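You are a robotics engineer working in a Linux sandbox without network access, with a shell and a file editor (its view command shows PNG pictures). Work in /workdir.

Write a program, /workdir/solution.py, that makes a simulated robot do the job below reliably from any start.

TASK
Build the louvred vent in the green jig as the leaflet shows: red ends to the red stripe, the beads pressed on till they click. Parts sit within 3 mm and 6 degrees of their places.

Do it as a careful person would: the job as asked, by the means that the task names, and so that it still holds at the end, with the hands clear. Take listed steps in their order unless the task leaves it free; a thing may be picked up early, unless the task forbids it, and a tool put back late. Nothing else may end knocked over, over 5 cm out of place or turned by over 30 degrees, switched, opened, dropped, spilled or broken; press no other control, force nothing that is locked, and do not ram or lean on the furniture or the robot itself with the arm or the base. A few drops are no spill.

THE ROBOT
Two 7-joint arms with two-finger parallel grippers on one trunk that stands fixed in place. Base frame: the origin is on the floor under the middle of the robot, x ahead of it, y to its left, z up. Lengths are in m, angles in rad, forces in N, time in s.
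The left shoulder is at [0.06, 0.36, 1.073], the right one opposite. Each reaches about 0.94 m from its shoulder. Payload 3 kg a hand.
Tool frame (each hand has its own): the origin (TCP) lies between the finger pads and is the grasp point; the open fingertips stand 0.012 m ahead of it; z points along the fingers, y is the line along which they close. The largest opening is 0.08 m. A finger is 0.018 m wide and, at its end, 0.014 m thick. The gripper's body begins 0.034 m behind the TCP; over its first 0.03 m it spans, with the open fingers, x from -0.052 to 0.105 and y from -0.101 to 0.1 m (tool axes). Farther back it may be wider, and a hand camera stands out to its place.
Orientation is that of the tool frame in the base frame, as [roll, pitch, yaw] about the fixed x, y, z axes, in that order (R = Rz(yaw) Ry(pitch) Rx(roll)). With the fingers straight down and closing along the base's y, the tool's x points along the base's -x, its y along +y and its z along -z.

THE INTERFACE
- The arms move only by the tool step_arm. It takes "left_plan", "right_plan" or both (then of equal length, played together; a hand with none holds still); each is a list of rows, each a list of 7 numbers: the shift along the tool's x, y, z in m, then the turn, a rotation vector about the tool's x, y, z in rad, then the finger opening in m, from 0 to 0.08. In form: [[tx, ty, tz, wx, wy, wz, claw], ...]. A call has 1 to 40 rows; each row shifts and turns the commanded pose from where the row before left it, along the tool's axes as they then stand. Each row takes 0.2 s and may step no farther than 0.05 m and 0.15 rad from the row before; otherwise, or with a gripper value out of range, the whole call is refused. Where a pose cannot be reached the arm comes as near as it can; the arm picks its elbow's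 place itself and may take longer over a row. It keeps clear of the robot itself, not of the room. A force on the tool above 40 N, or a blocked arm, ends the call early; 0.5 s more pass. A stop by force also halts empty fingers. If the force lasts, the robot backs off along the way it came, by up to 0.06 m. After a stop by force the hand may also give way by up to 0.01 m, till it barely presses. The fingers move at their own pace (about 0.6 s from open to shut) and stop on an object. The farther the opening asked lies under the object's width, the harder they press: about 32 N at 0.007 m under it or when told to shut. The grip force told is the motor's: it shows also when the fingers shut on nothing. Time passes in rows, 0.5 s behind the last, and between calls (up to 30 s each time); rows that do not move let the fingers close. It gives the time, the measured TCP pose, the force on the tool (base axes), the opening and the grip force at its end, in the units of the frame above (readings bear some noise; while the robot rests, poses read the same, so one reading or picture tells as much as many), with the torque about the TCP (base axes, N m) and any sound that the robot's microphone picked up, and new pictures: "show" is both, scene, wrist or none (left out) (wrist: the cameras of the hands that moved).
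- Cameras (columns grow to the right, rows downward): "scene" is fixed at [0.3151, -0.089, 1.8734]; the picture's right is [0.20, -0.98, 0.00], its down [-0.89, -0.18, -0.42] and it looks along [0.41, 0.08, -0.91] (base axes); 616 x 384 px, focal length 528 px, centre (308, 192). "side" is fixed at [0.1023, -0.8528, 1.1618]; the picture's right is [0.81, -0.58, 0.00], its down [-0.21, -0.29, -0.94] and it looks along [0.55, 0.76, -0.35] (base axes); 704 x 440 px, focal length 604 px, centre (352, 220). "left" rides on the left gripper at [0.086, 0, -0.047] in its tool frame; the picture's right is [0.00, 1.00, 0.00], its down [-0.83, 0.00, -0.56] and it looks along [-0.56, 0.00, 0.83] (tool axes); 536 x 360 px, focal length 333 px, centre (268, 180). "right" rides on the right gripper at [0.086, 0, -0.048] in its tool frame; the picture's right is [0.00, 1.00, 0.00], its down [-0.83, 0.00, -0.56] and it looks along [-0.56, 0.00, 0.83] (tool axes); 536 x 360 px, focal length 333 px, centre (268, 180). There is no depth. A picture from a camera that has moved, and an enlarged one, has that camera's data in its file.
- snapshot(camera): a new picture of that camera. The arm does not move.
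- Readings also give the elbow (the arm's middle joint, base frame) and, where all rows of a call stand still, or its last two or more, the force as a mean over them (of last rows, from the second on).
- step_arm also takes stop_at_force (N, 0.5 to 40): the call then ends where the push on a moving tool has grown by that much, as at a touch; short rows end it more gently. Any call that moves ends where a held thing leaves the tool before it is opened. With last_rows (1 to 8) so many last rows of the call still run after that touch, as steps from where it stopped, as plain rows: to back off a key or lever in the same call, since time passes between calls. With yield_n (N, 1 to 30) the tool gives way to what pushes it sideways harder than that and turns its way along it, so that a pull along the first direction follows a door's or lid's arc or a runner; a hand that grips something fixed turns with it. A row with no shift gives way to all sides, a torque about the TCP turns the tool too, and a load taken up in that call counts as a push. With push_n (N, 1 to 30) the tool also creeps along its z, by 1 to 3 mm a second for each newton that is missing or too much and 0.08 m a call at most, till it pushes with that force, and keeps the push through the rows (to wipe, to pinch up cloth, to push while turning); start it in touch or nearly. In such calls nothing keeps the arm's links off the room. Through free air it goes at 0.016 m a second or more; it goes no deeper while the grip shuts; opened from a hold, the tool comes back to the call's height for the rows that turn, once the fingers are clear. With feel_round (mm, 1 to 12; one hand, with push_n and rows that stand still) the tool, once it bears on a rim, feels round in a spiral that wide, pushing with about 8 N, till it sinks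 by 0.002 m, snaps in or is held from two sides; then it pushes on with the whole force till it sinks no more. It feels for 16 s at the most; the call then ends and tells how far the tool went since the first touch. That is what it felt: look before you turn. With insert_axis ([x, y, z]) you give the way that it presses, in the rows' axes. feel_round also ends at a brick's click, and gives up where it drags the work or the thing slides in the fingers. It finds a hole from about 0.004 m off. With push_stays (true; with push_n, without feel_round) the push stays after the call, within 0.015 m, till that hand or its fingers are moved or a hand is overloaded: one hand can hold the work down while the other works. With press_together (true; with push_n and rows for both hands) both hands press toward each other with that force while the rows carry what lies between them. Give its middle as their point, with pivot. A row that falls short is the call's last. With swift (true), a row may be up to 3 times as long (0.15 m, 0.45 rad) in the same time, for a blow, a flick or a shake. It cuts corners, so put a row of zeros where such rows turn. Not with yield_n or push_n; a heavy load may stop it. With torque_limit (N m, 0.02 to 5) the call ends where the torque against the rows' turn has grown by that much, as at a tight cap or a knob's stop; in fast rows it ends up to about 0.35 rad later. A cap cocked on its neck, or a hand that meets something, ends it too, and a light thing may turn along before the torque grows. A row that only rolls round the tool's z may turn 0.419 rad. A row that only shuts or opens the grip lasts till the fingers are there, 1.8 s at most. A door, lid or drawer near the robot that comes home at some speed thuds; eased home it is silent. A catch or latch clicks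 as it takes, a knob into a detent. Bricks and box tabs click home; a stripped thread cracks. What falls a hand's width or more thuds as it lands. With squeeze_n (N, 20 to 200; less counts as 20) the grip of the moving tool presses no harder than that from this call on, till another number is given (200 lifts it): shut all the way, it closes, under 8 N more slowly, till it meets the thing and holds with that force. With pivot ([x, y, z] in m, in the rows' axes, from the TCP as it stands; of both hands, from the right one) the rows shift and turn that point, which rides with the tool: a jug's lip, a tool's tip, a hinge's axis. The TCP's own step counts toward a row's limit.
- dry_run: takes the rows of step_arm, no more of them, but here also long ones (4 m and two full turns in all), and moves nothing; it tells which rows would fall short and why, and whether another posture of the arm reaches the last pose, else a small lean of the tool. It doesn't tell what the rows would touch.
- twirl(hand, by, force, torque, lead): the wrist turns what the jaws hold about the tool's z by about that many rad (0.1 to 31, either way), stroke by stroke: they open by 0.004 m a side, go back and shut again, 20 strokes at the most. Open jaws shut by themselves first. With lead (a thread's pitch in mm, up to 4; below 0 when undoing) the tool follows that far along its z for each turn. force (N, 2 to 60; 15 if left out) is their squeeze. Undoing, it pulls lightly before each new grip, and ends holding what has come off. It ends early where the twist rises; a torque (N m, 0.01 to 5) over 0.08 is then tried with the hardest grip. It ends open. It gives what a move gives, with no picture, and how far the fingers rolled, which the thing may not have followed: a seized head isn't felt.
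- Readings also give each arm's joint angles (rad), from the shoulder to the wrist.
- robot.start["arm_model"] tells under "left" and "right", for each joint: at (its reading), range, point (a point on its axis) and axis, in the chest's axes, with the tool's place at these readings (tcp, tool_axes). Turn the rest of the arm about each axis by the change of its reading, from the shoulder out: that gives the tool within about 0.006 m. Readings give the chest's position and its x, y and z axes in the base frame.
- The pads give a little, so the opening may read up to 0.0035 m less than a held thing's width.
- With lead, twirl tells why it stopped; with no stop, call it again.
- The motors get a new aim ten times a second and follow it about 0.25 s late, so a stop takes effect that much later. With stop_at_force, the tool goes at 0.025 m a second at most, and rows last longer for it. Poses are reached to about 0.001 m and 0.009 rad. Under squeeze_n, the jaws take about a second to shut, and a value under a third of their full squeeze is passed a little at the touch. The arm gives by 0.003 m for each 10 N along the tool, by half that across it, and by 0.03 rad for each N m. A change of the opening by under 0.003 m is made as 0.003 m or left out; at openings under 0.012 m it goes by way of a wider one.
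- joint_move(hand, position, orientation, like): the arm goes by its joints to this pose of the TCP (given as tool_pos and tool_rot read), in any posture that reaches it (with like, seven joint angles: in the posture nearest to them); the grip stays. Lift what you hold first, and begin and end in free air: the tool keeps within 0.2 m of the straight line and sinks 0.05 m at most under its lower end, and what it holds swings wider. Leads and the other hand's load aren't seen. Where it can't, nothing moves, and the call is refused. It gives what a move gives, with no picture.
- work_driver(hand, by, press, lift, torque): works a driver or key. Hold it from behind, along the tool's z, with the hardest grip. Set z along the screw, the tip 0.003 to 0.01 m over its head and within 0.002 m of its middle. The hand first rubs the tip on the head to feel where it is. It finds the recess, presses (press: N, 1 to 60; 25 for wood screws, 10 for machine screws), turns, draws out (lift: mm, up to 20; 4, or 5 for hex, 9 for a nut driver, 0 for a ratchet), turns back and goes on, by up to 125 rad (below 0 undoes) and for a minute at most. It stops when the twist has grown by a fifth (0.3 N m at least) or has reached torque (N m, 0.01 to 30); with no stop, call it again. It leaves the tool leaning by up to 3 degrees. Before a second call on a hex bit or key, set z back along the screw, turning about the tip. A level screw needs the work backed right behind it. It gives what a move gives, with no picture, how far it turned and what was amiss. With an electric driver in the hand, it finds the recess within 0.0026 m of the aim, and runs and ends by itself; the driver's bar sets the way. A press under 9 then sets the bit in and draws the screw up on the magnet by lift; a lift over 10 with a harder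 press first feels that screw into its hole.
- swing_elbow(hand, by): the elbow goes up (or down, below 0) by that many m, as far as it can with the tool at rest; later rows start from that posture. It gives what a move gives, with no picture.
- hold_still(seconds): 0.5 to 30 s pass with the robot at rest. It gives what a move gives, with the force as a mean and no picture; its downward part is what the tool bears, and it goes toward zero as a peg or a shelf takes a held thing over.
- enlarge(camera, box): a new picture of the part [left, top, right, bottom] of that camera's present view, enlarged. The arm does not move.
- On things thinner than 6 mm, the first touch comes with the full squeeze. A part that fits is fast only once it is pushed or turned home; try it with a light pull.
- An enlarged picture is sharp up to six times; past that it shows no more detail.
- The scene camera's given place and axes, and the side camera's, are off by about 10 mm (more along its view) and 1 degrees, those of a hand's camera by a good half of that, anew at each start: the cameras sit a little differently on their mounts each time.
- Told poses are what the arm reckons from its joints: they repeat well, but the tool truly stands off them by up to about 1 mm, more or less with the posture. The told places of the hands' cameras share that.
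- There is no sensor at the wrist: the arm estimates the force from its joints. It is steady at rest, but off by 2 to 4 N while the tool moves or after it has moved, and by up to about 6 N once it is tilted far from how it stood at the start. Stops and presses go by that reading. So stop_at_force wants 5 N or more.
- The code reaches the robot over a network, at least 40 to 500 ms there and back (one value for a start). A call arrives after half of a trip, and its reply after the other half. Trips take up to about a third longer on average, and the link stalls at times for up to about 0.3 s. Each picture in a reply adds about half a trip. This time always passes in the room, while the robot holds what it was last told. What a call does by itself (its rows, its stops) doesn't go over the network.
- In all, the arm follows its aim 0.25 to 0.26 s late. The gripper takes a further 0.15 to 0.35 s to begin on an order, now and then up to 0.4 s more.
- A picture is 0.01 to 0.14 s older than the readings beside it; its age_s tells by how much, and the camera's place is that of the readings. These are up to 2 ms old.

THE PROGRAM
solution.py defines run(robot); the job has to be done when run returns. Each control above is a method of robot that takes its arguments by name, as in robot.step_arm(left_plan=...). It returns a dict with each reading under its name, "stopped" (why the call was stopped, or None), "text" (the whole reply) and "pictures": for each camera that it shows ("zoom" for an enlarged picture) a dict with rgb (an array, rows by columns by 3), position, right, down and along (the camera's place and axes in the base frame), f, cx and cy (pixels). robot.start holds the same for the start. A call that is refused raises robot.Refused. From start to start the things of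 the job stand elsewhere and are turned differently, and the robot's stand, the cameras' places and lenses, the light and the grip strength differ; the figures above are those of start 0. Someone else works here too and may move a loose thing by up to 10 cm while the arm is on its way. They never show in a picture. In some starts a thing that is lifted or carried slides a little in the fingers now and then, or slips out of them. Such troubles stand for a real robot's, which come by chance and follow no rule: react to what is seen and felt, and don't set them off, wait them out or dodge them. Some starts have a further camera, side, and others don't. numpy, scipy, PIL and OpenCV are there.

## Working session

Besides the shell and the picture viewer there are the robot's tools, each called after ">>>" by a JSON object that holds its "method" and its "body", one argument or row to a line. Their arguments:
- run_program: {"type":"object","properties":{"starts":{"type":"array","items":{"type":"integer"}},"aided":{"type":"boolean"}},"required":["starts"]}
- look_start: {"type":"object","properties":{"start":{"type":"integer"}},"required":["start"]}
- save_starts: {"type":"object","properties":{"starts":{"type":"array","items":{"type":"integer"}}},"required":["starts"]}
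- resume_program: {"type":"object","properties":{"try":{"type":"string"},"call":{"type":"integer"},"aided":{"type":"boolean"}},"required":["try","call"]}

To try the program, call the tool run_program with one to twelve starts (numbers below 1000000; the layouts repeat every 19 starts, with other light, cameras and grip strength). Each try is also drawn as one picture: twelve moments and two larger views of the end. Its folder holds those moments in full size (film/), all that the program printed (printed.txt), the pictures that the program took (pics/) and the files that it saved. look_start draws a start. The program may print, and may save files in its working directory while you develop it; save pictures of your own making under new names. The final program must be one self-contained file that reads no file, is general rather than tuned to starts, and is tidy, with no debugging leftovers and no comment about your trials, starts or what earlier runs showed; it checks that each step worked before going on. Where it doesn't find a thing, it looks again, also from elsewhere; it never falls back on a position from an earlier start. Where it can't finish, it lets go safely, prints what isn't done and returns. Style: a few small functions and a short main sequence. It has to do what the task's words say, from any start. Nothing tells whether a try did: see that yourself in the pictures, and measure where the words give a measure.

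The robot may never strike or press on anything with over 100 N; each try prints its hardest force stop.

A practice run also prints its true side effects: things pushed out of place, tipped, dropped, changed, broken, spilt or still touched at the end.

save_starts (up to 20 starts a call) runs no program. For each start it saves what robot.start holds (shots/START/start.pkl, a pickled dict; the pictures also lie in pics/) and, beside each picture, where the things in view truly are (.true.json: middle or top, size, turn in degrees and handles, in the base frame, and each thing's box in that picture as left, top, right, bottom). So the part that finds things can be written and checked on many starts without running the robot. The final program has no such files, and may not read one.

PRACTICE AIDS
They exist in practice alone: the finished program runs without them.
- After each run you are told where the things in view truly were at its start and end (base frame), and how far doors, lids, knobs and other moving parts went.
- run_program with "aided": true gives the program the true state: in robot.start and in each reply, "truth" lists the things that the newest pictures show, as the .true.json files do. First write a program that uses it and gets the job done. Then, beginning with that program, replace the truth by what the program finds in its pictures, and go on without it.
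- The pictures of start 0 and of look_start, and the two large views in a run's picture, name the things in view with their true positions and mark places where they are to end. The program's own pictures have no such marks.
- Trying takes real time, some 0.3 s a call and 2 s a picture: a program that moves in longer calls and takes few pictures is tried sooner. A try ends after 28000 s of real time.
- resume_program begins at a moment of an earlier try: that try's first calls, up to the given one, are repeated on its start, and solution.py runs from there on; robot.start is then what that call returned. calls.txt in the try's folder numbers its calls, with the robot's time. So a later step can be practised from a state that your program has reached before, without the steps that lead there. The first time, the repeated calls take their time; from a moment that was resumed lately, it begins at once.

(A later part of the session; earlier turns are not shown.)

```bash
cd /workdir; cat src/a_geometry.py src/b_vision.py
```

```text
"""Builds the louvred vent in the green jig: stiles, end rails, slats, beads.

Lengths are in metres, angles in degrees unless they are part of a six-vector, poses are 4 x 4 matrices.
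A part's frame has x along its length, y through its sides and z up; the jig's x points away from the stripe.
"""
import collections
import functools
import itertools

import cv2
import numpy as np
from numpy.linalg import inv, norm
from scipy.spatial.transform import Rotation


class Trouble(Exception):
    """A step did not work."""


# ---------------------------------------------------------------- poses

def nudge(vector):
    """The pose (or poses) of a six-vector: a shift and a rotation vector."""
    vector = np.asarray(vector, float)
    pose = np.tile(np.eye(4), vector.shape[:-1] + (1, 1))
    pose[..., :3, :3] = Rotation.from_rotvec(vector[..., 3:]).as_matrix()
    pose[..., :3, 3] = vector[..., :3]
    return pose


def between(a, b):
    """The six-vector that leads from pose a to pose b, in a's axes."""
    step = inv(a) @ b
    return np.r_[step[:3, 3], Rotation.from_matrix(step[:3, :3]).as_rotvec()]


def shift(x=0.0, y=0.0, z=0.0):
    return nudge([x, y, z, 0, 0, 0])


def turn(axis, degrees):
    return nudge(np.eye(6)[3 + "xyz".index(axis)] * np.radians(degrees))


def frame(x, y, z, origin):
    pose = shift(*origin)
    pose[:3, :3] = Rotation.from_matrix(np.column_stack([x, y, z])).as_matrix()
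    return pose


def apply(pose, points):
    """Points (n x 3) carried by one pose or by each of many."""
    return points @ np.swapaxes(pose[..., :3, :3], -1, -2) + pose[..., None, :3, 3]


def unit(vector):
    return vector / norm(vector)


def heading(pose):
    return np.degrees(np.arctan2(pose[1, 0], pose[0, 0]))


def wrap(degrees):
    return (degrees + 180) % 360 - 180


DOWN = turn("y", 180)
FLIPS = [np.eye(4), turn("z", 180), turn("x", 180), turn("y", 180)]     # the turns that map a box onto itself
UP = np.array([0.0, 0.0, 1.0])


# ---------------------------------------------------------------- the parts

SLANT = 40.0                                    # of the grooves, from the vertical
GROOVES = 0.036 * (np.arange(6) - 2.5)         # where a slat's middle lies along the stile
LEVEL, FOOT = 0.026, 0.009                      # from the jig's middle up to a stile's, and down to the table
DADO, DOWEL, STILE_Y = 0.1341, 0.1, 0.0885
RACK = 0.006                                    # how high the slats stand in their rack


def outline(*points):
    return list(zip(points, points[1:] + points[:1]))


def rectangle(x0, x1, y0, y1, z):
    return outline((x0, y0, z), (x1, y0, z), (x1, y1, z), (x0, y1, z))


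def ring(x, y, z, radius):
    return outline(*[(x + radius * np.cos(a), y + radius * np.sin(a), z) for a in np.arange(8) * np.pi / 4])


def box_edges(x, y, z):
    posts = [((a, b, -z), (a, b, z)) for a in (-x, x) for b in (-y, y)]
    return rectangle(-x, x, -y, y, z) + rectangle(-x, x, -y, y, -z) + posts


def cut_up(lines, longest=0.012):
    """Lines as short pieces (n x 2 x 3)."""
    pieces = []
    for a, b in np.array(lines, float).reshape(-1, 2, 3):
        points = np.linspace(a, b, int(norm(b - a) / longest) + 2)
        pieces += zip(points, points[1:])
    return np.array(pieces).reshape(-1, 2, 3)


class Shape:
    """A box with marks on it, and `knobs`: further boxes (pose, half size) that stand out of it.

    It slides into its place from the height `entry`; `snug` tells whether that place has square walls at its ends
    and at its sides. `landmark` is how far from its middle something shows where along it a hand is.
    """

    def __init__(self, name, size, colour, entry=0.0, snug=(0, 0), landmark=0.0, marks=(), knobs=()):
        self.name, self.colour, self.half = name, colour, np.array(size) / 2
        self.entry, self.snug, self.landmark, self.flips = entry, snug, landmark, FLIPS[:1 if knobs else 2]
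        self.edges, self.pieces = cut_up(box_edges(*self.half), 0.02), cut_up(box_edges(*self.half) + list(marks))
        marked = np.arange(len(self.pieces)) >= len(cut_up(box_edges(*self.half)))
        self.kinds = {"edges": ~marked, "marks": marked, "across": np.ptp(self.pieces, axis=1).argmax(axis=1) == 1}
        self.boxes = [(shift(), self.half), *knobs]


def stile_shape(name, inward):
    """A stile whose grooves face the given side; its red end is at -x."""
    face, floor, top, slope = 0.011 * inward, 0.0029 * inward, 0.025, np.tan(np.radians(SLANT))
    marks = [((-0.143, -0.011, top), (-0.143, 0.011, top))]
    mouths = [(x + 0.021 * slope, 0.0058) for x in GROOVES] + [(-DADO, 0.0085), (DADO, 0.0085)]
    for x, half in mouths:
        marks += [((x - half, floor, top), (x + half, floor, top))]
        marks += [((x + s, face, top), (x + s, floor, top)) for s in (-half, half)]
    for x, side in itertools.product(GROOVES, (-0.0046, 0.0046)):
        marks += [((x + side - 0.02 * slope, face, -0.016), (x + side + 0.015 * slope, face, 0.019))]
    for x, side in itertools.product((-DADO, DADO), (-0.0085, 0.0085)):
        marks += [((x + side, face, -top), (x + side, face, top))]
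    dowels = [(shift(x, -0.004 * inward, 0.0295), (0.003, 0.003, 0.0045)) for x in (-DOWEL, DOWEL)]
    return Shape(name, (0.3, 0.022, 0.05), "wood", 0.008, (1, 1), 0.0, marks, dowels)


def jig_shape():
    marks = rectangle(-0.1514, 0.1514, -0.1, 0.1, 0.008) + rectangle(-0.1215, 0.1215, -0.0761, 0.0761, 0.008)
    marks += rectangle(-0.1652, -0.1539, -0.0997, 0.0997, 0.009)
    for x, y in itertools.product((-0.1, 0.1), (-0.05, 0.05)):
        marks += ring(x, y, 0.0095, 0.0042)
    return Shape("jig", (0.3364, 0.2338, 0.016), "green and red", marks=marks)


JIG = jig_shape()
NEAR_STILE, FAR_STILE = stile_shape("near stile", 1), stile_shape("far stile", -1)
RAIL = Shape("end rail", (0.169, 0.016, 0.05), "wood", 0.05, (1, 1), 0.0845)
SLAT = Shape("slat", (0.167, 0.0064, 0.047), "white", 0.055, (1, 0), 0.0835)
BEAD = Shape("bead", (0.3, 0.032, 0.013), "wood", 0.009, (0, 0), DOWEL + 0.004,
             ring(-DOWEL, 0, 0.0065, 0.0035) + ring(DOWEL, 0, 0.0065, 0.0035))
FINGERTIPS = Shape("fingertips", (0, 0, 0), "white", marks=[
    line for y in (-0.0522, 0.0522) for line in (
        *(((0.009, y + s, z), (0.009, y + s, z + 0.004)) for s in (-0.0025, 0.0025) for z in (-0.004, 0, 0.004)),
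        *(((0.009, y + s, 0.0106), (0.009, y + s + 0.002, 0.0106)) for s in (-0.002, 0)))])


# The leaflet's steps: each part's shape and its place in the jig.
STEPS = [(FAR_STILE, shift(0, STILE_Y, LEVEL)), (NEAR_STILE, shift(0, -STILE_Y, LEVEL)),
         *((RAIL, shift(x, 0, LEVEL) @ turn("z", 90)) for x in (-DADO, DADO)),
         *((SLAT, shift(x, 0, LEVEL + 0.004) @ turn("y", SLANT) @ turn("z", 90) @ shift(z=-0.0015))
           for x in GROOVES),
         *((BEAD, shift(0, side * (STILE_Y + 0.004), LEVEL + 0.0315)) for side in (1, -1))]


class Thing:
    """A part, or the jig, at its present pose."""

    def __init__(self, shape, pose):
        self.shape, self.pose, self.built_in = shape, pose, False

    def boxes(self):
        return [(self.pose @ place, half) for place, half in self.shape.boxes]


def boxes_of(things):
    return [box for thing in things for box in thing.boxes()]


def corners(boxes):
    signs = np.array(list(itertools.product((-1, 1), repeat=3)))
    return np.vstack([apply(pose, signs * half) for pose, half in boxes])


def gaps(poses, ours, theirs):
    """For each pose, the least gap between our boxes, carried by it, and theirs; below zero where they overlap."""
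    (places, halves), (other_places, other_halves) = (map(np.array, zip(*boxes)) for boxes in (ours, theirs))
    relative = (inv(other_places) @ (poses[:, None] @ places)[:, :, None])[..., :3, :]

    def apart(along, axes, half, other_half):
        return (along[..., 3:] - along[..., :3] @ half[..., None] - axes @ other_half[..., None])[..., 0].max(axis=-1)

    result = apart(np.abs(relative), np.eye(3), halves[:, None], other_halves)
    close = _, one, other = np.nonzero(result < 0.02)
    own = np.swapaxes(relative[close][..., :3], 1, 2)
    axes = np.concatenate([own, *(np.cross(own, axis) for axis in np.eye(3))], axis=1) + 1e-9
    axes /= norm(axes, axis=2, keepdims=True)
    slanted = apart(np.abs(axes @ relative[close]), np.abs(axes), halves[one], other_halves[other])
    result[close] = np.maximum(result[close], slanted)
    return result.min(axis=(1, 2), initial=1)


def gap(ours, theirs):
    return gaps(np.eye(4)[None], ours, theirs)[0]


def hidden(eye, points, boxes):
    """Which points lie behind one of the boxes."""
    poses, halves = map(np.array, zip(*boxes))
    local, halves = apply(inv(poses), np.vstack([eye, points])), halves[:, None] - 0.0003
    way = local[:, 1:] - local[:, :1] + 1e-12
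    a, b = (-halves - local[:, :1]) / way, (halves - local[:, :1]) / way
    enter, leave = np.minimum(a, b).max(axis=2), np.maximum(a, b).min(axis=2)
    return ((enter < leave) & (enter < 1) & (enter > 0)).any(axis=0)

# ---------------------------------------------------------------- pictures

CONTRAST = np.array([[0.33, 0.33, 0.33], [1.5, -1.5, 0], [0, 0.7, -0.7]], np.float32)   # light and two hues
FIXED = 1e-7
STEADY = np.array([0.0007] * 3 + [0.002] * 3)       # how far a hand's camera may be from its told pose,
UNSURE = np.array([0.002] * 3 + [0.003] * 3)        # and how far in a posture that was not calibrated


def ramp(value, low, high):
    return np.clip((value - low) / (high - low), 0, 1)


class Camera:
    """What is learnt about a camera: its offset on the mount, and the table's hue in its pictures."""

    def __init__(self):
        self.mount, self.table_hue = np.zeros(6), None


class View:
    """A picture and where it was taken. `blockers` are the robot's boxes at that time."""

    def __init__(self, picture, camera, blockers):
        self.camera, self.blockers, self.offset = camera, blockers, np.zeros(6)
        self.told = frame(*(picture[key] for key in ("right", "down", "along", "position")))
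        self.f, self.centre = picture["f"], np.array([picture["cx"], picture["cy"]]) - 0.5
        rgb = picture["rgb"].astype(np.float32)
        self.size = np.array(rgb.shape[1::-1])
        self.tones = cv2.GaussianBlur(rgb, (0, 0), 0.5) @ CONTRAST.T
        self.hue = -np.diff(np.log(cv2.GaussianBlur(rgb, (0, 0), 0.8) + 4), axis=2)
        self.maps = {}

    @property
    def pose(self):
        return self.told @ nudge(self.camera.mount + self.offset)

    def project(self, points):
        local = (points - self.pose[:3, 3]) @ self.pose[:3, :3]
        return self.centre + self.f * local[..., :2] / np.maximum(local[..., 2:], 1e-3)

    def depth(self, points):
        return np.maximum((points - self.pose[:3, 3]) @ self.pose[:3, 2], 1e-3)

    def rays(self, pixels):
        return np.c_[(pixels - self.centre) / self.f, np.ones(len(pixels))] @ self.pose[:3, :3].T

    def inside(self, pixels, border=0):
        return ((pixels >= border) & (pixels <= self.size - 1 - border)).all(axis=-1)

    def sample(self, image, pixels):
        column, row = np.clip(np.rint(pixels), 0, self.size - 1).astype(int).T
        return np.swapaxes(image[row, column], 0, 1) if pixels.ndim == 3 else image[row, column]

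    def colour(self, name):
        """For each pixel, how well it matches a colour."""
        a, b = np.moveaxis(self.hue - self.camera.table_hue, 2, 0)
        red = ramp(a - b, 0.3, 0.55)
        return {"wood": ramp(a, 0.14, 0.28), "red": red, "green and red": ramp(-a, 0.15, 0.27) + red,
                "white": ramp(-a - b, 0.08, 0.22) * ramp(a, -0.32, -0.22)}[name]

    def evidence(self, name):
        """For each pixel: whether it is in plain view, its match with a colour, and the edge tensor there."""
        if name not in self.maps:
            light = cv2.GaussianBlur(self.tones[..., :1], (0, 0), 3)[..., None] + 25
            du, dv = (cv2.Sobel(self.tones, -1, *way) / (8 * light) for way in ((1, 0), (0, 1)))
            tensor = np.dstack([(p * q).sum(axis=2) for p, q in ((du, du), (du, dv), (dv, dv))])
            plain = np.ones(self.size[::-1], np.uint8)
            for pose, half in self.blockers:
                points = apply(inv(self.pose) @ pose, cut_up(box_edges(*half)).reshape(-1, 3))
                points = points[points[:, 2] > 0.02]
                if len(points):
                    pixels = self.centre + self.f * points[:, :2] / points[:, 2:]
                    cv2.fillConvexPoly(plain, cv2.convexHull(pixels.astype(np.int32)), 0)
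            plain[[0, -1]] = plain[:, [0, -1]] = 0
            self.maps[name] = np.dstack([plain, self.colour(name), cv2.GaussianBlur(tensor, (0, 0), 1.2)])
        return self.maps[name]


# ---------------------------------------------------------------- fitting shapes to pictures

def likeness(shape, poses, views):
    """For each pose, from 0 to 1: the shape's colour fills it and ends at its edges, which are sharp."""
    ends, inner = shape.edges.reshape(-1, 3), shape.edges.mean(axis=1) * (1 - 0.0015 / shape.half)
    weight = np.where(np.ptp(shape.edges[..., 0], axis=1) > 0, 0.06 / shape.half[0], 1)
    total, count = np.zeros(len(poses)), np.zeros(len(poses))
    for view in views:
        evidence = view.evidence(shape.colour)
        pixels = view.project(apply(poses, ends))
        middle, along = (pixels[:, 1::2] + pixels[:, ::2]) / 2, pixels[:, 1::2] - pixels[:, ::2]
        normal = along[..., ::-1] * (1, -1) / (norm(along, axis=2, keepdims=True) + 1e-6)
        (u, v), (plain, _, uu, uv, vv) = np.moveaxis(normal, 2, 0), np.moveaxis(view.sample(evidence, middle), 2, 0)
        sharp = np.tanh(np.sqrt(np.abs(uu * u * u + 2 * uv * u * v + vv * v * v)) / 0.06)
        within, one, two = (view.sample(evidence[..., 1], at)
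                            for at in (view.project(apply(poses, inner)), middle + 4 * normal, middle - 4 * normal))
        total += plain * (within * (0.4 + 0.3 * sharp) + 0.3 * np.abs(one - two)) @ weight
        count += plain @ weight
    return total / (count + 0.1 * weight.sum())


def slack(thing, normal, metres, degrees, firm=(0.0005, 0.15)):
    """How far a thing may be from its pose when it can slide and turn in the plane with this normal."""
    bound = np.abs(normal @ thing.pose[:3, :3]) > 0.7
    return np.r_[np.where(bound, firm[0], metres), np.radians(np.where(bound, degrees, firm[1]))]


def search(thing, views, spread):
    """Moves a thing to the pose nearby that looks most like it."""
    random = np.random.default_rng(0)
    for scale, count in ((1, 1500), (0.5, 500), (0.3, 300), (0.2, 300), (0.1, 300), (0.05, 300)):
        steps = np.vstack([np.zeros(6), random.normal(size=(count, 6)) * spread * scale])
        poses = thing.pose @ nudge(steps)
        thing.pose = poses[likeness(thing.shape, poses, views).argmax()]


def seen_edges(view, thing, boxes, reach):
    """The thing's pieces in plain view: index, normal in the picture, offset of the edge found there, its weight.

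    Offsets count in grains, which are pixels, or 0.4 mm on things that are very near.
    """
    points = apply(thing.pose, thing.shape.pieces.reshape(-1, 3)).reshape(-1, 2, 3)
    points = np.stack([0.85 * points[:, 0] + 0.15 * points[:, 1], 0.15 * points[:, 0] + 0.85 * points[:, 1]], axis=1)
    pixels, grain = view.project(points), np.maximum(0.0004 * view.f / view.depth(points.mean(axis=1)), 1)
    length = norm(pixels[:, 1] - pixels[:, 0], axis=1)
    index = np.flatnonzero(view.inside(pixels, 4).all(axis=1) & (length > 1.2))
    index = index[~hidden(view.pose[:3, 3], points[index].reshape(-1, 3), boxes).reshape(-1, 2).any(axis=1)]
    if not len(index):
        return index, np.zeros((0, 2)), np.zeros(0), np.zeros(0)
    pixels, length, grain = pixels[index], length[index], grain[index, None]
    along = (pixels[:, 1] - pixels[:, 0]) / length[:, None]
    normal = along[:, ::-1] * (1, -1)
    offsets = np.arange(-reach - 1, reach + 1.1, 0.5)
    grid = np.linspace(pixels[:, 0], pixels[:, 1], 7, axis=1)[:, :, None]
    grid = (grid + offsets[:, None] * (normal * grain)[:, None, None]).reshape(len(index), -1, 2).astype(np.float32)
    profile = cv2.remap(view.tones, grid, None, cv2.INTER_CUBIC, borderMode=cv2.BORDER_REPLICATE)
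    profile = profile.reshape(len(index), 7, -1, 3).mean(axis=1)
    slope = norm(profile[:, 2:] - profile[:, :-2], axis=2) / (profile[..., 0].mean(axis=1, keepdims=True) + 25)
    before, here, after, offsets = slope[:, :-2], slope[:, 1:-1], slope[:, 2:], offsets[2:-2]
    peaks = here * (here >= before) * (here > after)
    best = (np.arange(len(index)), (np.sqrt(peaks) * np.exp(-(offsets / reach) ** 2)).argmax(axis=1))
    bend = np.minimum(before[best] - 2 * here[best] + after[best], -1e-6)
    found = offsets[best[1]] + np.clip(0.25 * (before[best] - after[best]) / bend, -0.25, 0.25)
    apart = pixels.mean(axis=1)[:, None] - pixels.mean(axis=1)
    beside = (np.abs((apart * normal).sum(axis=2)) < 3 * grain) & (np.abs((apart * along).sum(axis=2)) < 0.7 * length)
    crowded = (beside & (np.abs(normal @ normal.T) > 0.9)).sum(axis=0) > 1
    return index, normal / grain, found, ramp(peaks[best], 0.012, 0.05) * np.where(crowded, 0.3, 1)


def edge_equations(view, thing, boxes, reach):
    """The offsets of a thing's edges, their weights, and how they change with the thing's and the camera's pose."""
    index, normal, found, weight = seen_edges(view, thing, boxes, reach)
    middles, relative = thing.shape.pieces[index].mean(axis=1), inv(view.pose) @ thing.pose
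    local = apply(relative, middles)
    depth = local[:, 2:]
    by_point = view.f / depth * np.c_[normal, -(normal * local[:, :2]).sum(axis=1, keepdims=True) / depth]
    own = by_point @ relative[:3, :3]
    noise = np.hypot(0.25 * reach, 0.0002 * norm(by_point[:, :2], axis=1))
    weight = weight / (noise ** 2 * (1 + (found / noise) ** 2))
    return found, weight, np.c_[own, np.cross(middles, own)], -np.c_[by_point, np.cross(local, by_point)]


def fit(views, free, known=(), others=(), wobble=STEADY, mount=None, reaches=(6, 5, 4, 3, 2, 2, 2)):
    """Lays edges onto the pictures by moving the `free` things (thing: slack), the views and the cameras' mounts.

    The edges of `known` things count but stay where they are; `others` only hide what is behind them.
    """
    cameras = [] if mount is None else [views[0].camera]
    columns = {item: slice(6 * i, 6 * i + 6) for i, item in enumerate([*free, *views, *cameras])}
    spreads = [*free.values()] + [wobble] * len(views) + [mount] * len(cameras)
    stiffness = 1 / np.concatenate([np.ones(6) * spread for spread in spreads]) ** 2
    state = np.concatenate([np.zeros(6 * len(free)), *(view.offset for view in views), np.zeros(6 * len(cameras))])
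    for reach in reaches:
        matrix, pull = np.diag(stiffness), -stiffness * state
        boxes = boxes_of({*free, *known, *others})
        for view, thing in itertools.product(views, [*free, *(thing for thing in known if thing not in free)]):
            found, weight, by_thing, by_camera = edge_equations(view, thing, boxes + view.blockers, reach)
            rows = np.zeros((len(found), len(state)))
            for item in [view, *cameras]:
                rows[:, columns[item]] = by_camera
            if thing in free:
                rows[:, columns[thing]] = by_thing
            matrix += rows.T @ (rows * weight[:, None])
            pull += rows.T @ (found * weight)
        change = np.linalg.solve(matrix, pull)
        state += change
        for thing in free:
            thing.pose = thing.pose @ nudge(change[columns[thing]])
        for view in views:
            view.offset = view.offset + change[columns[view]]
        for camera in cameras:
            camera.mount = camera.mount + change[columns[camera]]


def matches(thing, view, others=(), faint=0.2, within=1.1):
    """For each of a thing's pieces, from 0 to 1, whether the picture shows it; nan where it is hidden."""
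    index, _, found, weight = seen_edges(view, thing, boxes_of({thing, *others}) + view.blockers, 3)
    result = np.full(len(thing.shape.pieces), np.nan)
    result[index] = (np.abs(found) < within) * ramp(weight, 0.15, faint)
    return result


def support(thing, views, others=(), kind="edges", faint=0.2, doubt=2):
    """The share of a thing's visible pieces of one kind that the pictures bear out; `faint` edges count in full."""
    met = np.array([matches(thing, view, others, faint)[thing.shape.kinds[kind]] for view in views])
    return np.nansum(met) / (np.isfinite(met).sum() + doubt)


def sweep(thing, views, reach, others):
    """Slides a thing along its length to where the edges across it fit best."""
    ways = np.linspace(-reach, reach, 2 * int(reach / 0.0006) + 1)
    scores = [support(Thing(thing.shape, thing.pose @ shift(way)), views, others, "across", 1) for way in ways]
    thing.pose = thing.pose @ shift(ways[(scores * (1 - 0.3 * (ways / reach) ** 2) + 0.03 * (ways == 0)).argmax()])


def locate(thing, views, spread, others=(), wider=1):
    """Fits a thing where it is expected and, if that fits badly, where a `wider` search leads. Returns the support."""
    expected, results = thing.pose, []
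    for searched, limits in ((False, spread), (True, spread * wider)):
        thing.pose = expected
        if searched:
            search(thing, views, limits)
        fit(views, {thing: limits}, others=others, wobble=FIXED)
        if len(views) == 1:
            sweep(thing, views, min(4 * limits[0], 0.015), others)
            fit(views, {thing: limits}, others=others, wobble=FIXED, reaches=(3, 2, 2))
        score, across = support(thing, views, others), support(thing, views, others, "across", 0.5, 0.01)
        results.append((score + across / 2 - 0.08 * searched, score, thing.pose))
        if score > 0.72 and across > 0.7 and likeness(thing.shape, thing.pose[None], views)[0] > 0.55 * (len(views) > 1):
            break
    _, score, thing.pose = max(results, key=lambda result: result[0])
    return score


def settle_view(view, known, others, wobble):
    """Finds where a picture was really taken, by the known things in it."""
    results = []
    for reaches in ((4, 3, 2, 2), (12, 10, 8, 6, 4, 3, 2, 2)):
        view.offset = np.zeros(6)
        fit([view], {}, known, others, wobble, reaches=reaches)
        results.append((sum(support(thing, [view], [*known, *others], kind, doubt=10)
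                            for thing in known for kind in ("edges", "marks")), view.offset))
    before, view.offset = view.told @ nudge(view.camera.mount), max(results, key=lambda result: result[0])[1]
    view.told, view.offset = view.pose @ inv(before) @ view.told, np.zeros(6)


def spot_jig(view):
    """The jig's rough pose: a green rectangle of its proportions with red at one end. None if there is none."""
    a, b = np.moveaxis(view.hue, 2, 0)
    red = a - b > 0.55
    mask = cv2.morphologyEx(((b - a > 0.24) | red).astype(np.uint8), cv2.MORPH_CLOSE, np.ones((3, 3)))
    mask = cv2.morphologyEx(mask, cv2.MORPH_OPEN, np.ones((5, 5)))

    def level(pixels):
        rays = view.rays(pixels)
        return (rays[:, :2] / np.maximum(-rays[:, 2:], 0.05)).astype(np.float32)

    for contour in sorted(cv2.findContours(mask, cv2.RETR_EXTERNAL, cv2.CHAIN_APPROX_NONE)[0], key=len, reverse=True):
        stripe = np.argwhere(red & (cv2.drawContours(0 * mask, [contour], 0, 1, -1) > 0))[:, ::-1]
        border = level(contour[:, 0])
        middle, sides, angle = cv2.minAreaRect(border)
        if len(stripe) < 12 or min(sides) == 0 or cv2.contourArea(border) < 0.8 * np.prod(sides):
            continue
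        if abs(min(sides) / max(sides) - JIG.half[1] / JIG.half[0]) < 0.08:
            depth = np.sqrt(4 * JIG.half[0] * JIG.half[1] / np.prod(sides))
            pose = shift(*view.pose[:3, 3] + depth * np.r_[middle, -1]) @ turn("z", angle + 90 * (sides[0] < sides[1]))
            return pose @ turn("z", 180 * ((np.median(level(stripe), axis=0) - middle) @ pose[:2, 0] > 0))
    return None
```

```bash
cd /workdir; cat src/c_motion.py src/d_finding.py
```

```text
# ---------------------------------------------------------------- the hands

WIDE = 0.08
TOUCH = 7                   # newtons
FULL_STRETCH = 0.714        # from the shoulder to the wrist, with the elbow still a little bent
LENS = shift(0.086, 0, -0.047) @ turn("y", -34.2)       # z is the hand camera's line of sight
BODY = [((-0.021, 0.021), (-0.094, 0.094), (-0.11, -0.034)), ((-0.023, 0.023), (-0.101, 0.101), (-0.11, -0.044)),
        ((-0.052, -0.02), (-0.018, 0.018), (-0.086, -0.047)), ((0.07, 0.108), (-0.015, 0.015), (-0.086, -0.046)),
        ((-0.055, 0.055), (-0.055, 0.055), (-0.3, -0.11))]
FINGER = [(0.009, 0.0145, (-0.006, 0.012)), (0.0105, 0.02, (-0.014, -0.006)), (0.0105, 0.026, (-0.034, -0.014))]


@functools.lru_cache
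def hand_shape(opening):
    fingers = [((-wide, wide), (side * opening / 2, side * (opening / 2 + thick)), span)
               for wide, thick, span in FINGER for side in (-1, 1)]
    return [(shift(*limits.mean(axis=1)), np.ptp(limits, axis=1) / 2) for limits in np.array(fingers + BODY)]


def hand_boxes(pose, opening):
    """The boxes of the fingers, then those of the body."""
    return [(pose @ place, half) for place, half in hand_shape(round(float(opening), 4))]


def viewing(target, distance, yaw, lean):
    """The tool pose whose camera looks at a point; with lean 34 it looks straight down."""
    return shift(*target) @ turn("z", yaw) @ turn("y", lean) @ DOWN @ turn("y", -34.2) @ shift(z=-distance) @ inv(LENS)


class Hand:
    def __init__(self, cell, name):
        self.cell, self.name, self.side = cell, name, 1 if name == "left" else -1
        start = cell.robot.start
        self.shoulder = np.add(start["chest position"], start["arm_model"][name]["point"][0])
        self.camera, self.aim, self.opening = Camera(), self.pose, WIDE
        self.load, self.grip, self.error = None, None, shift()

    def reading(self, key):
        return np.array(self.cell.reply[f"{self.name}_{key}"])

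    @property
    def pose(self):
        pose = shift(*self.reading("tool_pos"))
        pose[:3, :3] = Rotation.from_euler("xyz", self.reading("tool_rot")).as_matrix()
        return pose

    def boxes(self):
        return hand_boxes(self.pose, self.reading("finger_gap"))

    def holds(self, part, grip):
        return -0.004 < self.reading("finger_gap") - width(part.shape, grip) < 0.003

    def wrist(self, pose):
        """The stretch of the arm at tool poses, and how far the last joint is from the middle of its range."""
        x, y, z = apply(inv(pose), self.shoulder[None])[..., 0, :].T
        return np.hypot(np.hypot(x, y) - 0.088, z + 0.207), wrap(np.degrees(np.arctan2(y, x)) + 45 * self.side)

    def strain(self, pose):
        """The price of tool poses for this arm; endless where it does not reach them."""
        stretch, twist = self.wrist(pose)
        price = (np.maximum(stretch - 0.67, 0) / 0.045) ** 2 + (twist / 160) ** 6
        return np.where((stretch <= FULL_STRETCH) & (np.abs(twist) < 150) & (pose[..., 2, 2] < -0.5), price, np.inf)

    def drawn_in(self, pose, stretch=FULL_STRETCH + 0.003):
        """The pose, moved towards the shoulder till the arm reaches it."""
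        while self.wrist(pose)[0] > stretch:
            pose = shift(*0.003 * unit(self.shoulder[:2] - pose[:2, 3])) @ pose
        return pose

    def path(self, start, end, pace):
        """Poses along a straight line, turning the way that the wrist allows."""
        def split(pose):
            axis = np.cross((0, 0, -1), pose[:3, 2])
            tilt = np.r_[0, 0, 0, axis / (norm(axis) + 1e-12) * np.arccos(np.clip(-pose[2, 2], -1, 1))]
            yaw = heading(nudge(-tilt) @ pose @ DOWN)
            away = pose[:2, 3] - self.shoulder[:2]
            expected = np.degrees(np.arctan2(away[1], away[0])) + self.wrist(pose)[1] - 45 * self.side
            return np.r_[pose[:3, 3], tilt[3:], np.radians(expected + wrap(yaw - expected))]

        a, b = split(start), split(end)
        count = int(max(norm((b - a)[:3]) / pace, norm((b - a)[3:]) / min(0.12, 8 * pace))) + 1
        return [self.drawn_in(shift(*v[:3]) @ nudge([0, 0, 0, *v[3:6]]) @ turn("z", np.degrees(v[6])) @ DOWN)
                for v in np.linspace(a, b, count + 1)[1:]]

    def play(self, *targets, opening=None, pace=0.04, rest=0, **options):
        """Goes through the targets. Tells whether something stopped the hand."""
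        self.opening = self.opening if opening is None else opening
        poses = [self.aim]
        for target in targets:
            poses += self.path(poses[-1], target, pace)
        rows = [[*between(a, b).tolist(), float(self.opening)] for a, b in zip(poses, poses[1:] + poses[-1:] * rest)]
        for first in range(0, len(rows), 40):
            reply = self.cell.call("step_arm", **{f"{self.name}_plan": rows[first:first + 40]}, **options)
            if reply["stopped"] or "out of reach" in reply["text"]:
                self.aim = self.pose
                if "lies on the row's line" in reply["text"]:
                    line = [a @ nudge(share * between(a, b))
                            for a, b in zip(poses, poses[1:]) for share in np.linspace(0, 1, 21)]
                    self.aim = min(line, key=lambda pose: norm((pose - self.aim)[:3, 3]), default=self.aim)
                return True
        self.aim = poses[-1]
        return False

    def move(self, *targets, **options):
        """Goes through free air to the last target and comes to rest there."""
        for _ in range(3):
            self.play(*targets, rest=2, **options)
            if self.cell.reply["stopped"]:
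                raise Trouble(f"the {self.name} hand was stopped: {self.cell.reply['stopped']}")
            error = between(self.pose, self.drawn_in(targets[-1]))
            if np.abs(error[:3]).max() < 0.0012 and np.abs(error[3:]).max() < 0.009:
                return
            self.aim, targets = self.pose, targets[-1:]
        if norm(error[:3]) > 0.003 or norm(error[3:]) > 0.03:
            raise Trouble(f"the {self.name} hand falls short")

    def travel(self, target, **options):
        """Goes to the target above everything on the table."""
        def raised(pose):
            boxes = hand_boxes(pose, self.opening)
            if self.load:
                boxes += [(pose @ inv(self.grip), self.load.shape.half)]
            return shift(z=max(0, self.cell.table + 0.09 - corners(boxes)[:, 2].min())) @ pose

        across = [raised(pose) for pose in [self.aim] + self.path(self.aim, target, 0.1)]
        height = max(pose[2, 3] for pose in across[1:])
        ends = [shift(z=height - pose[2, 3]) @ pose if pose[2, 3] < height else pose for pose in (self.aim, target)]
        self.move(*ends, target, **options)

    def park(self):
        pose = shift(0.38, 0.34 * self.side, self.cell.table + 0.28) @ DOWN
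        if norm(between(self.aim, pose)) > 0.02:
            self.travel(pose)

    def feel(self, *targets, force=TOUCH, pace=0.004):
        """Goes through the targets till it touches something. Returns how far it ends from the last one."""
        self.play(*targets, pace=pace, stop_at_force=force)
        return norm(between(self.pose, targets[-1])[:3])

    def set_fingers(self, opening):
        self.play(opening=opening, rest=3)

    def look(self, points=None):
        """A picture from this hand, enlarged to the given points."""
        blockers = self.boxes()[:-len(BODY)] + self.cell.other(self).boxes()
        return self.cell.picture(self.name, self.camera, blockers, self.pose @ LENS @ turn("z", 90), points)


class Cell:
    """The robot and what it knows of the table."""

    def __init__(self, robot):
        self.robot, self.reply = robot, robot.start
        self.hands = self.left, self.right = Hand(self, "left"), Hand(self, "right")
        self.jig, self.parts, self.overhead, self.clicks = None, [], Camera(), 0
        self.table = min(hand.pose[2, 3] for hand in self.hands) - 0.25

    def other(self, hand):
        return self.right if hand is self.left else self.left

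    def things(self, but=None):
        return [thing for thing in [self.jig, *self.parts] if thing is not but]

    def built(self):
        return [part for part in self.parts if part.built_in]

    def call(self, control, **arguments):
        self.reply = getattr(self.robot, control)(**arguments)
        log_call(self, control, arguments) #DEV
        self.clicks += any(word in str(self.reply.get("heard")) for word in ("snap", "click"))
        for hand in self.hands:
            if hand.load and not hand.holds(hand.load, hand.grip):
                name, hand.load, hand.aim = hand.load.shape.name, None, hand.pose
                raise Trouble(f"the {name} slipped out of the {hand.name} hand")
            if hand.load:
                hand.load.pose = hand.pose @ inv(hand.grip)
        return self.reply

    def picture(self, name, camera, blockers, pose=None, points=None):
        whole = self.robot.start["pictures"][name]
        size = np.array(whole["rgb"].shape[1::-1])
        if points is not None:
            local = apply(inv(pose @ nudge(camera.mount)), points)
            pixels = np.clip(size / 2 + whole["f"] * local[:, :2] / np.maximum(local[:, 2:], 0.01), 0, size)
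            half = size * np.clip((np.ptp(pixels, axis=0) / size).max() / 2 + 0.03, 0.15, 0.5)
            middle = np.clip((pixels.min(axis=0) + pixels.max(axis=0)) / 2, half, size - half)
            if half[0] < 0.45 * size[0]:
                box = np.r_[middle - half, middle + half].round().astype(int).tolist()
                return View(self.robot.enlarge(camera=name, box=box)["pictures"]["zoom"], camera, blockers)
        return View(self.robot.snapshot(camera=name)["pictures"][name], camera, blockers)


# ---------------------------------------------------------------- finding things

def learn_hue(view, jig):
    """Takes the table's hue from round the jig."""
    points = cut_up(rectangle(-0.2, 0.2, -0.15, 0.15, -0.008), 0.005)[:, 0]
    pixels = view.project(apply(jig.pose, points))
    view.camera.table_hue = np.median(view.sample(view.hue, pixels[view.inside(pixels)]), axis=0)


def redness(thing, views):
    """How red the end at the thing's -x is."""
    length, _, height = thing.shape.half
    points, seen = apply(thing.pose, np.linspace((0.004 - length, 0, height), (0.012 - length, 0, height), 9)), [0]
    for view in views:
        pixels = view.project(points)
        seen.append((view.inside(pixels) * view.sample(view.colour("red"), pixels)).mean())
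    return max(seen)


def find_jig(cell):
    """Spots the jig from above, or else from the hands."""
    for hand in cell.hands:
        hand.park()
    pose = spot_jig(cell.picture("scene", cell.overhead, []))
    for ahead, hand in itertools.product((0.5, 0.62), cell.hands):
        if pose is None:
            hand.travel(shift(ahead, 0.1 * hand.side, cell.table + 0.38) @ DOWN)
            pose = spot_jig(hand.look())
            hand.park()
    if pose is None:
        raise Trouble("the jig is not in sight")
    cell.jig, cell.table = Thing(JIG, pose @ shift(z=-0.008)), pose[2, 3] - 0.016


def calibrate(cell, hand):
    """Looks at the jig from all round, to learn its pose and how the camera sits on the hand."""
    jig, views = cell.jig, []
    for yaw, lean, distance in ((0, 15, 0.4), (25, 0, 0.33), (-10, -15, 0.3), (-70, 25, 0.33), (-130, 10, 0.33),
                                (-90, -10, 0.3)):
        hand.travel(hand.drawn_in(viewing(jig.pose[:3, 3], distance, yaw * hand.side, lean), 0.7))
        view = hand.look()
        seen = Thing(JIG, jig.pose)
        if not views:
            spotted = spot_jig(view)
            seen.pose = jig.pose if spotted is None else spotted @ shift(z=-0.008)
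            learn_hue(view, seen)
        locate(seen, [view], slack(seen, UP, 0.005, 0.7, (0.004, 0.4)) * (2 if len(views) < 2 else 1))
        if support(seen, [view], kind="marks") < 0.6:
            continue
        if views:
            seen.pose = seen.pose @ turn("z", 180 * (seen.pose[:3, 0] @ jig.pose[:3, 0] < 0))
        else:
            seen = max((Thing(JIG, seen.pose @ flip) for flip in FLIPS[:2]), key=lambda thing: redness(thing, [view]))
            jig.pose = shift(*seen.pose[:3, 3]) @ turn("z", heading(seen.pose))
        view.offset = between(view.pose, jig.pose @ inv(seen.pose) @ view.pose)
        views.append(view)
        fit(views, {jig: slack(jig, UP, 0.03, 3, (0.03, 1e-4))}, mount=[0.006] * 3 + [0.01] * 3, reaches=(3, 2, 2))
    if len(views) < 4:
        raise Trouble(f"the {hand.name} camera does not see the jig well")
    near, tips = hand.look(), Thing(FINGERTIPS, hand.pose)
    near.blockers = []
    for reaches in ((9, 6, 4, 3, 2), (3, 2)):
        fit([near], {tips: [FIXED] * 3 + [0.004] * 3}, wobble=FIXED, mount=[0.004] * 3 + [FIXED] * 3, reaches=reaches)
        fit(views, {jig: slack(jig, UP, 0.03, 3, (0.03, 1e-4))}, mount=[FIXED] * 3 + [0.01] * 3, reaches=(3, 2, 2))
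    cell.table = jig.pose[2, 3] - FOOT
    hand.park()


def survey(cell, again=0):
    """Pictures of the whole table; each time `again` grows they are taken from elsewhere."""
    views = []
    for hand in cell.hands:
        for ahead, aside, yaw, lean in ((0.1, 0.1, -15, 15), (0.13, 0.36, 0, 8), (-0.03, 0.38, 0, 25)):
            target = cell.jig.pose[:3, 3] + (ahead, (aside + 0.05 * again) * hand.side, 0)
            hand.travel(hand.drawn_in(viewing(target, 0.46, (yaw - 30 * again) * hand.side, lean), 0.7))
            views.append(hand.look())
        hand.park()
    return views


def sightings(cell, shape, views, roll):
    """Poses in which the shape could rest on the table: its colour runs all along their top."""
    height, step = shape.half[1 if roll else 2], 0.004
    grid = np.moveaxis(np.mgrid[-0.3:0.4:step, -0.75:0.75:step, 0:1], 0, 3)[:, :, 0] + cell.jig.pose[:3, 3]
    grid[..., 2] = cell.table + height
    seen, match = np.zeros((2, *grid.shape[:2]), np.float32)
    for view in views:
        evidence = view.sample(view.evidence(shape.colour), view.project(grid + (height - 0.003) * UP))
        seen, match = seen + evidence[..., 0], match + evidence[..., 0] * evidence[..., 1]
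    match, poses, size = match / np.maximum(seen, 1), [], int(shape.half[0] / step) - 1
    for yaw in np.arange(0, 180, 2.5):
        line = np.zeros((2 * size + 1, 2 * size + 1), np.float32)
        line[tuple(np.rint(size + np.outer(turn("z", yaw)[:2, 0], np.arange(-size, size + 1))).astype(int))] = 1
        middles = grid[cv2.filter2D(match, -1, line / line.sum()) > 0.85]
        poses.append(nudge(np.c_[middles, 0 * middles]) @ turn("z", yaw) @ turn("x", roll))
    return np.concatenate(poses)


def identify(stile, views, others):
    """Tells which stile this is, and which way round, by its red end and its grooves."""
    guesses = [Thing(shape, stile.pose @ flip) for shape in (NEAR_STILE, FAR_STILE) for flip in FLIPS]
    return max((guess for guess in guesses if guess.pose[2, 2] > -0.5),
               key=lambda guess: redness(guess, views) + support(guess, views, others, "marks"))


def detect(cell, shape, views, count, roll=0):
    """Adds up to `count` things of this shape, which the pictures show, to the known parts."""
    poses = sightings(cell, shape, views, roll)
    scores, found, tried = likeness(shape, poses, views), 0, list(cell.parts)
    for _ in range(count + 4):
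        while tried:
            thing = tried.pop()
            scores[(np.abs(apply(inv(thing.pose), poses[:, :3, 3])) < thing.shape.half + 0.008).all(axis=1)] = 0
        if found == count or scores.max(initial=0) < 0.4:
            break
        thing, others = Thing(shape, poses[scores.argmax()]), cell.things()
        scores[scores.argmax()] = 0
        score = locate(thing, views, slack(thing, UP, 0.005, 1.5, (0.003, 0.15)), others)
        tried.append(thing)
        DEBUG and print('   ', shape.name, fmt(thing.pose), '%.2f %.2f' % (score, likeness(shape, thing.pose[None], views)[0])) #DEV
        if score > 0.6 and gap(thing.boxes(), boxes_of(others)) > -0.012:
            thing.pose[2, 3] = cell.table + shape.half[1 if roll else 2] + RACK * (shape is SLAT and not roll)
            fit(views, {thing: slack(thing, UP, 0.002, 0.5, (FIXED, 0.1))}, others=others, wobble=FIXED, reaches=(3, 2))
            cell.parts.append(identify(thing, views, others) if shape.half[1] == NEAR_STILE.half[1] else thing)
            found += 1


def take_stock(cell, again=0):
    """Finds all parts that are not built in."""
    views = survey(cell, again)
    known, cell.parts = [part for part in cell.parts if not part.built_in], cell.built()
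    for part in known:
        if support(part, views, cell.things() + known) > 0.6:
            cell.parts.append(part)
    [dpic('survey', view, cell.things(), cell) for view in views if again] #DEV
    for roll, shape in itertools.product((0, 90), (NEAR_STILE, BEAD, RAIL, SLAT)):
        missing = sum((step.half == shape.half).all() for step, _ in STEPS)
        missing -= sum((part.shape.half == shape.half).all() for part in cell.parts)
        if missing:
            detect(cell, shape, views, missing, roll)
```

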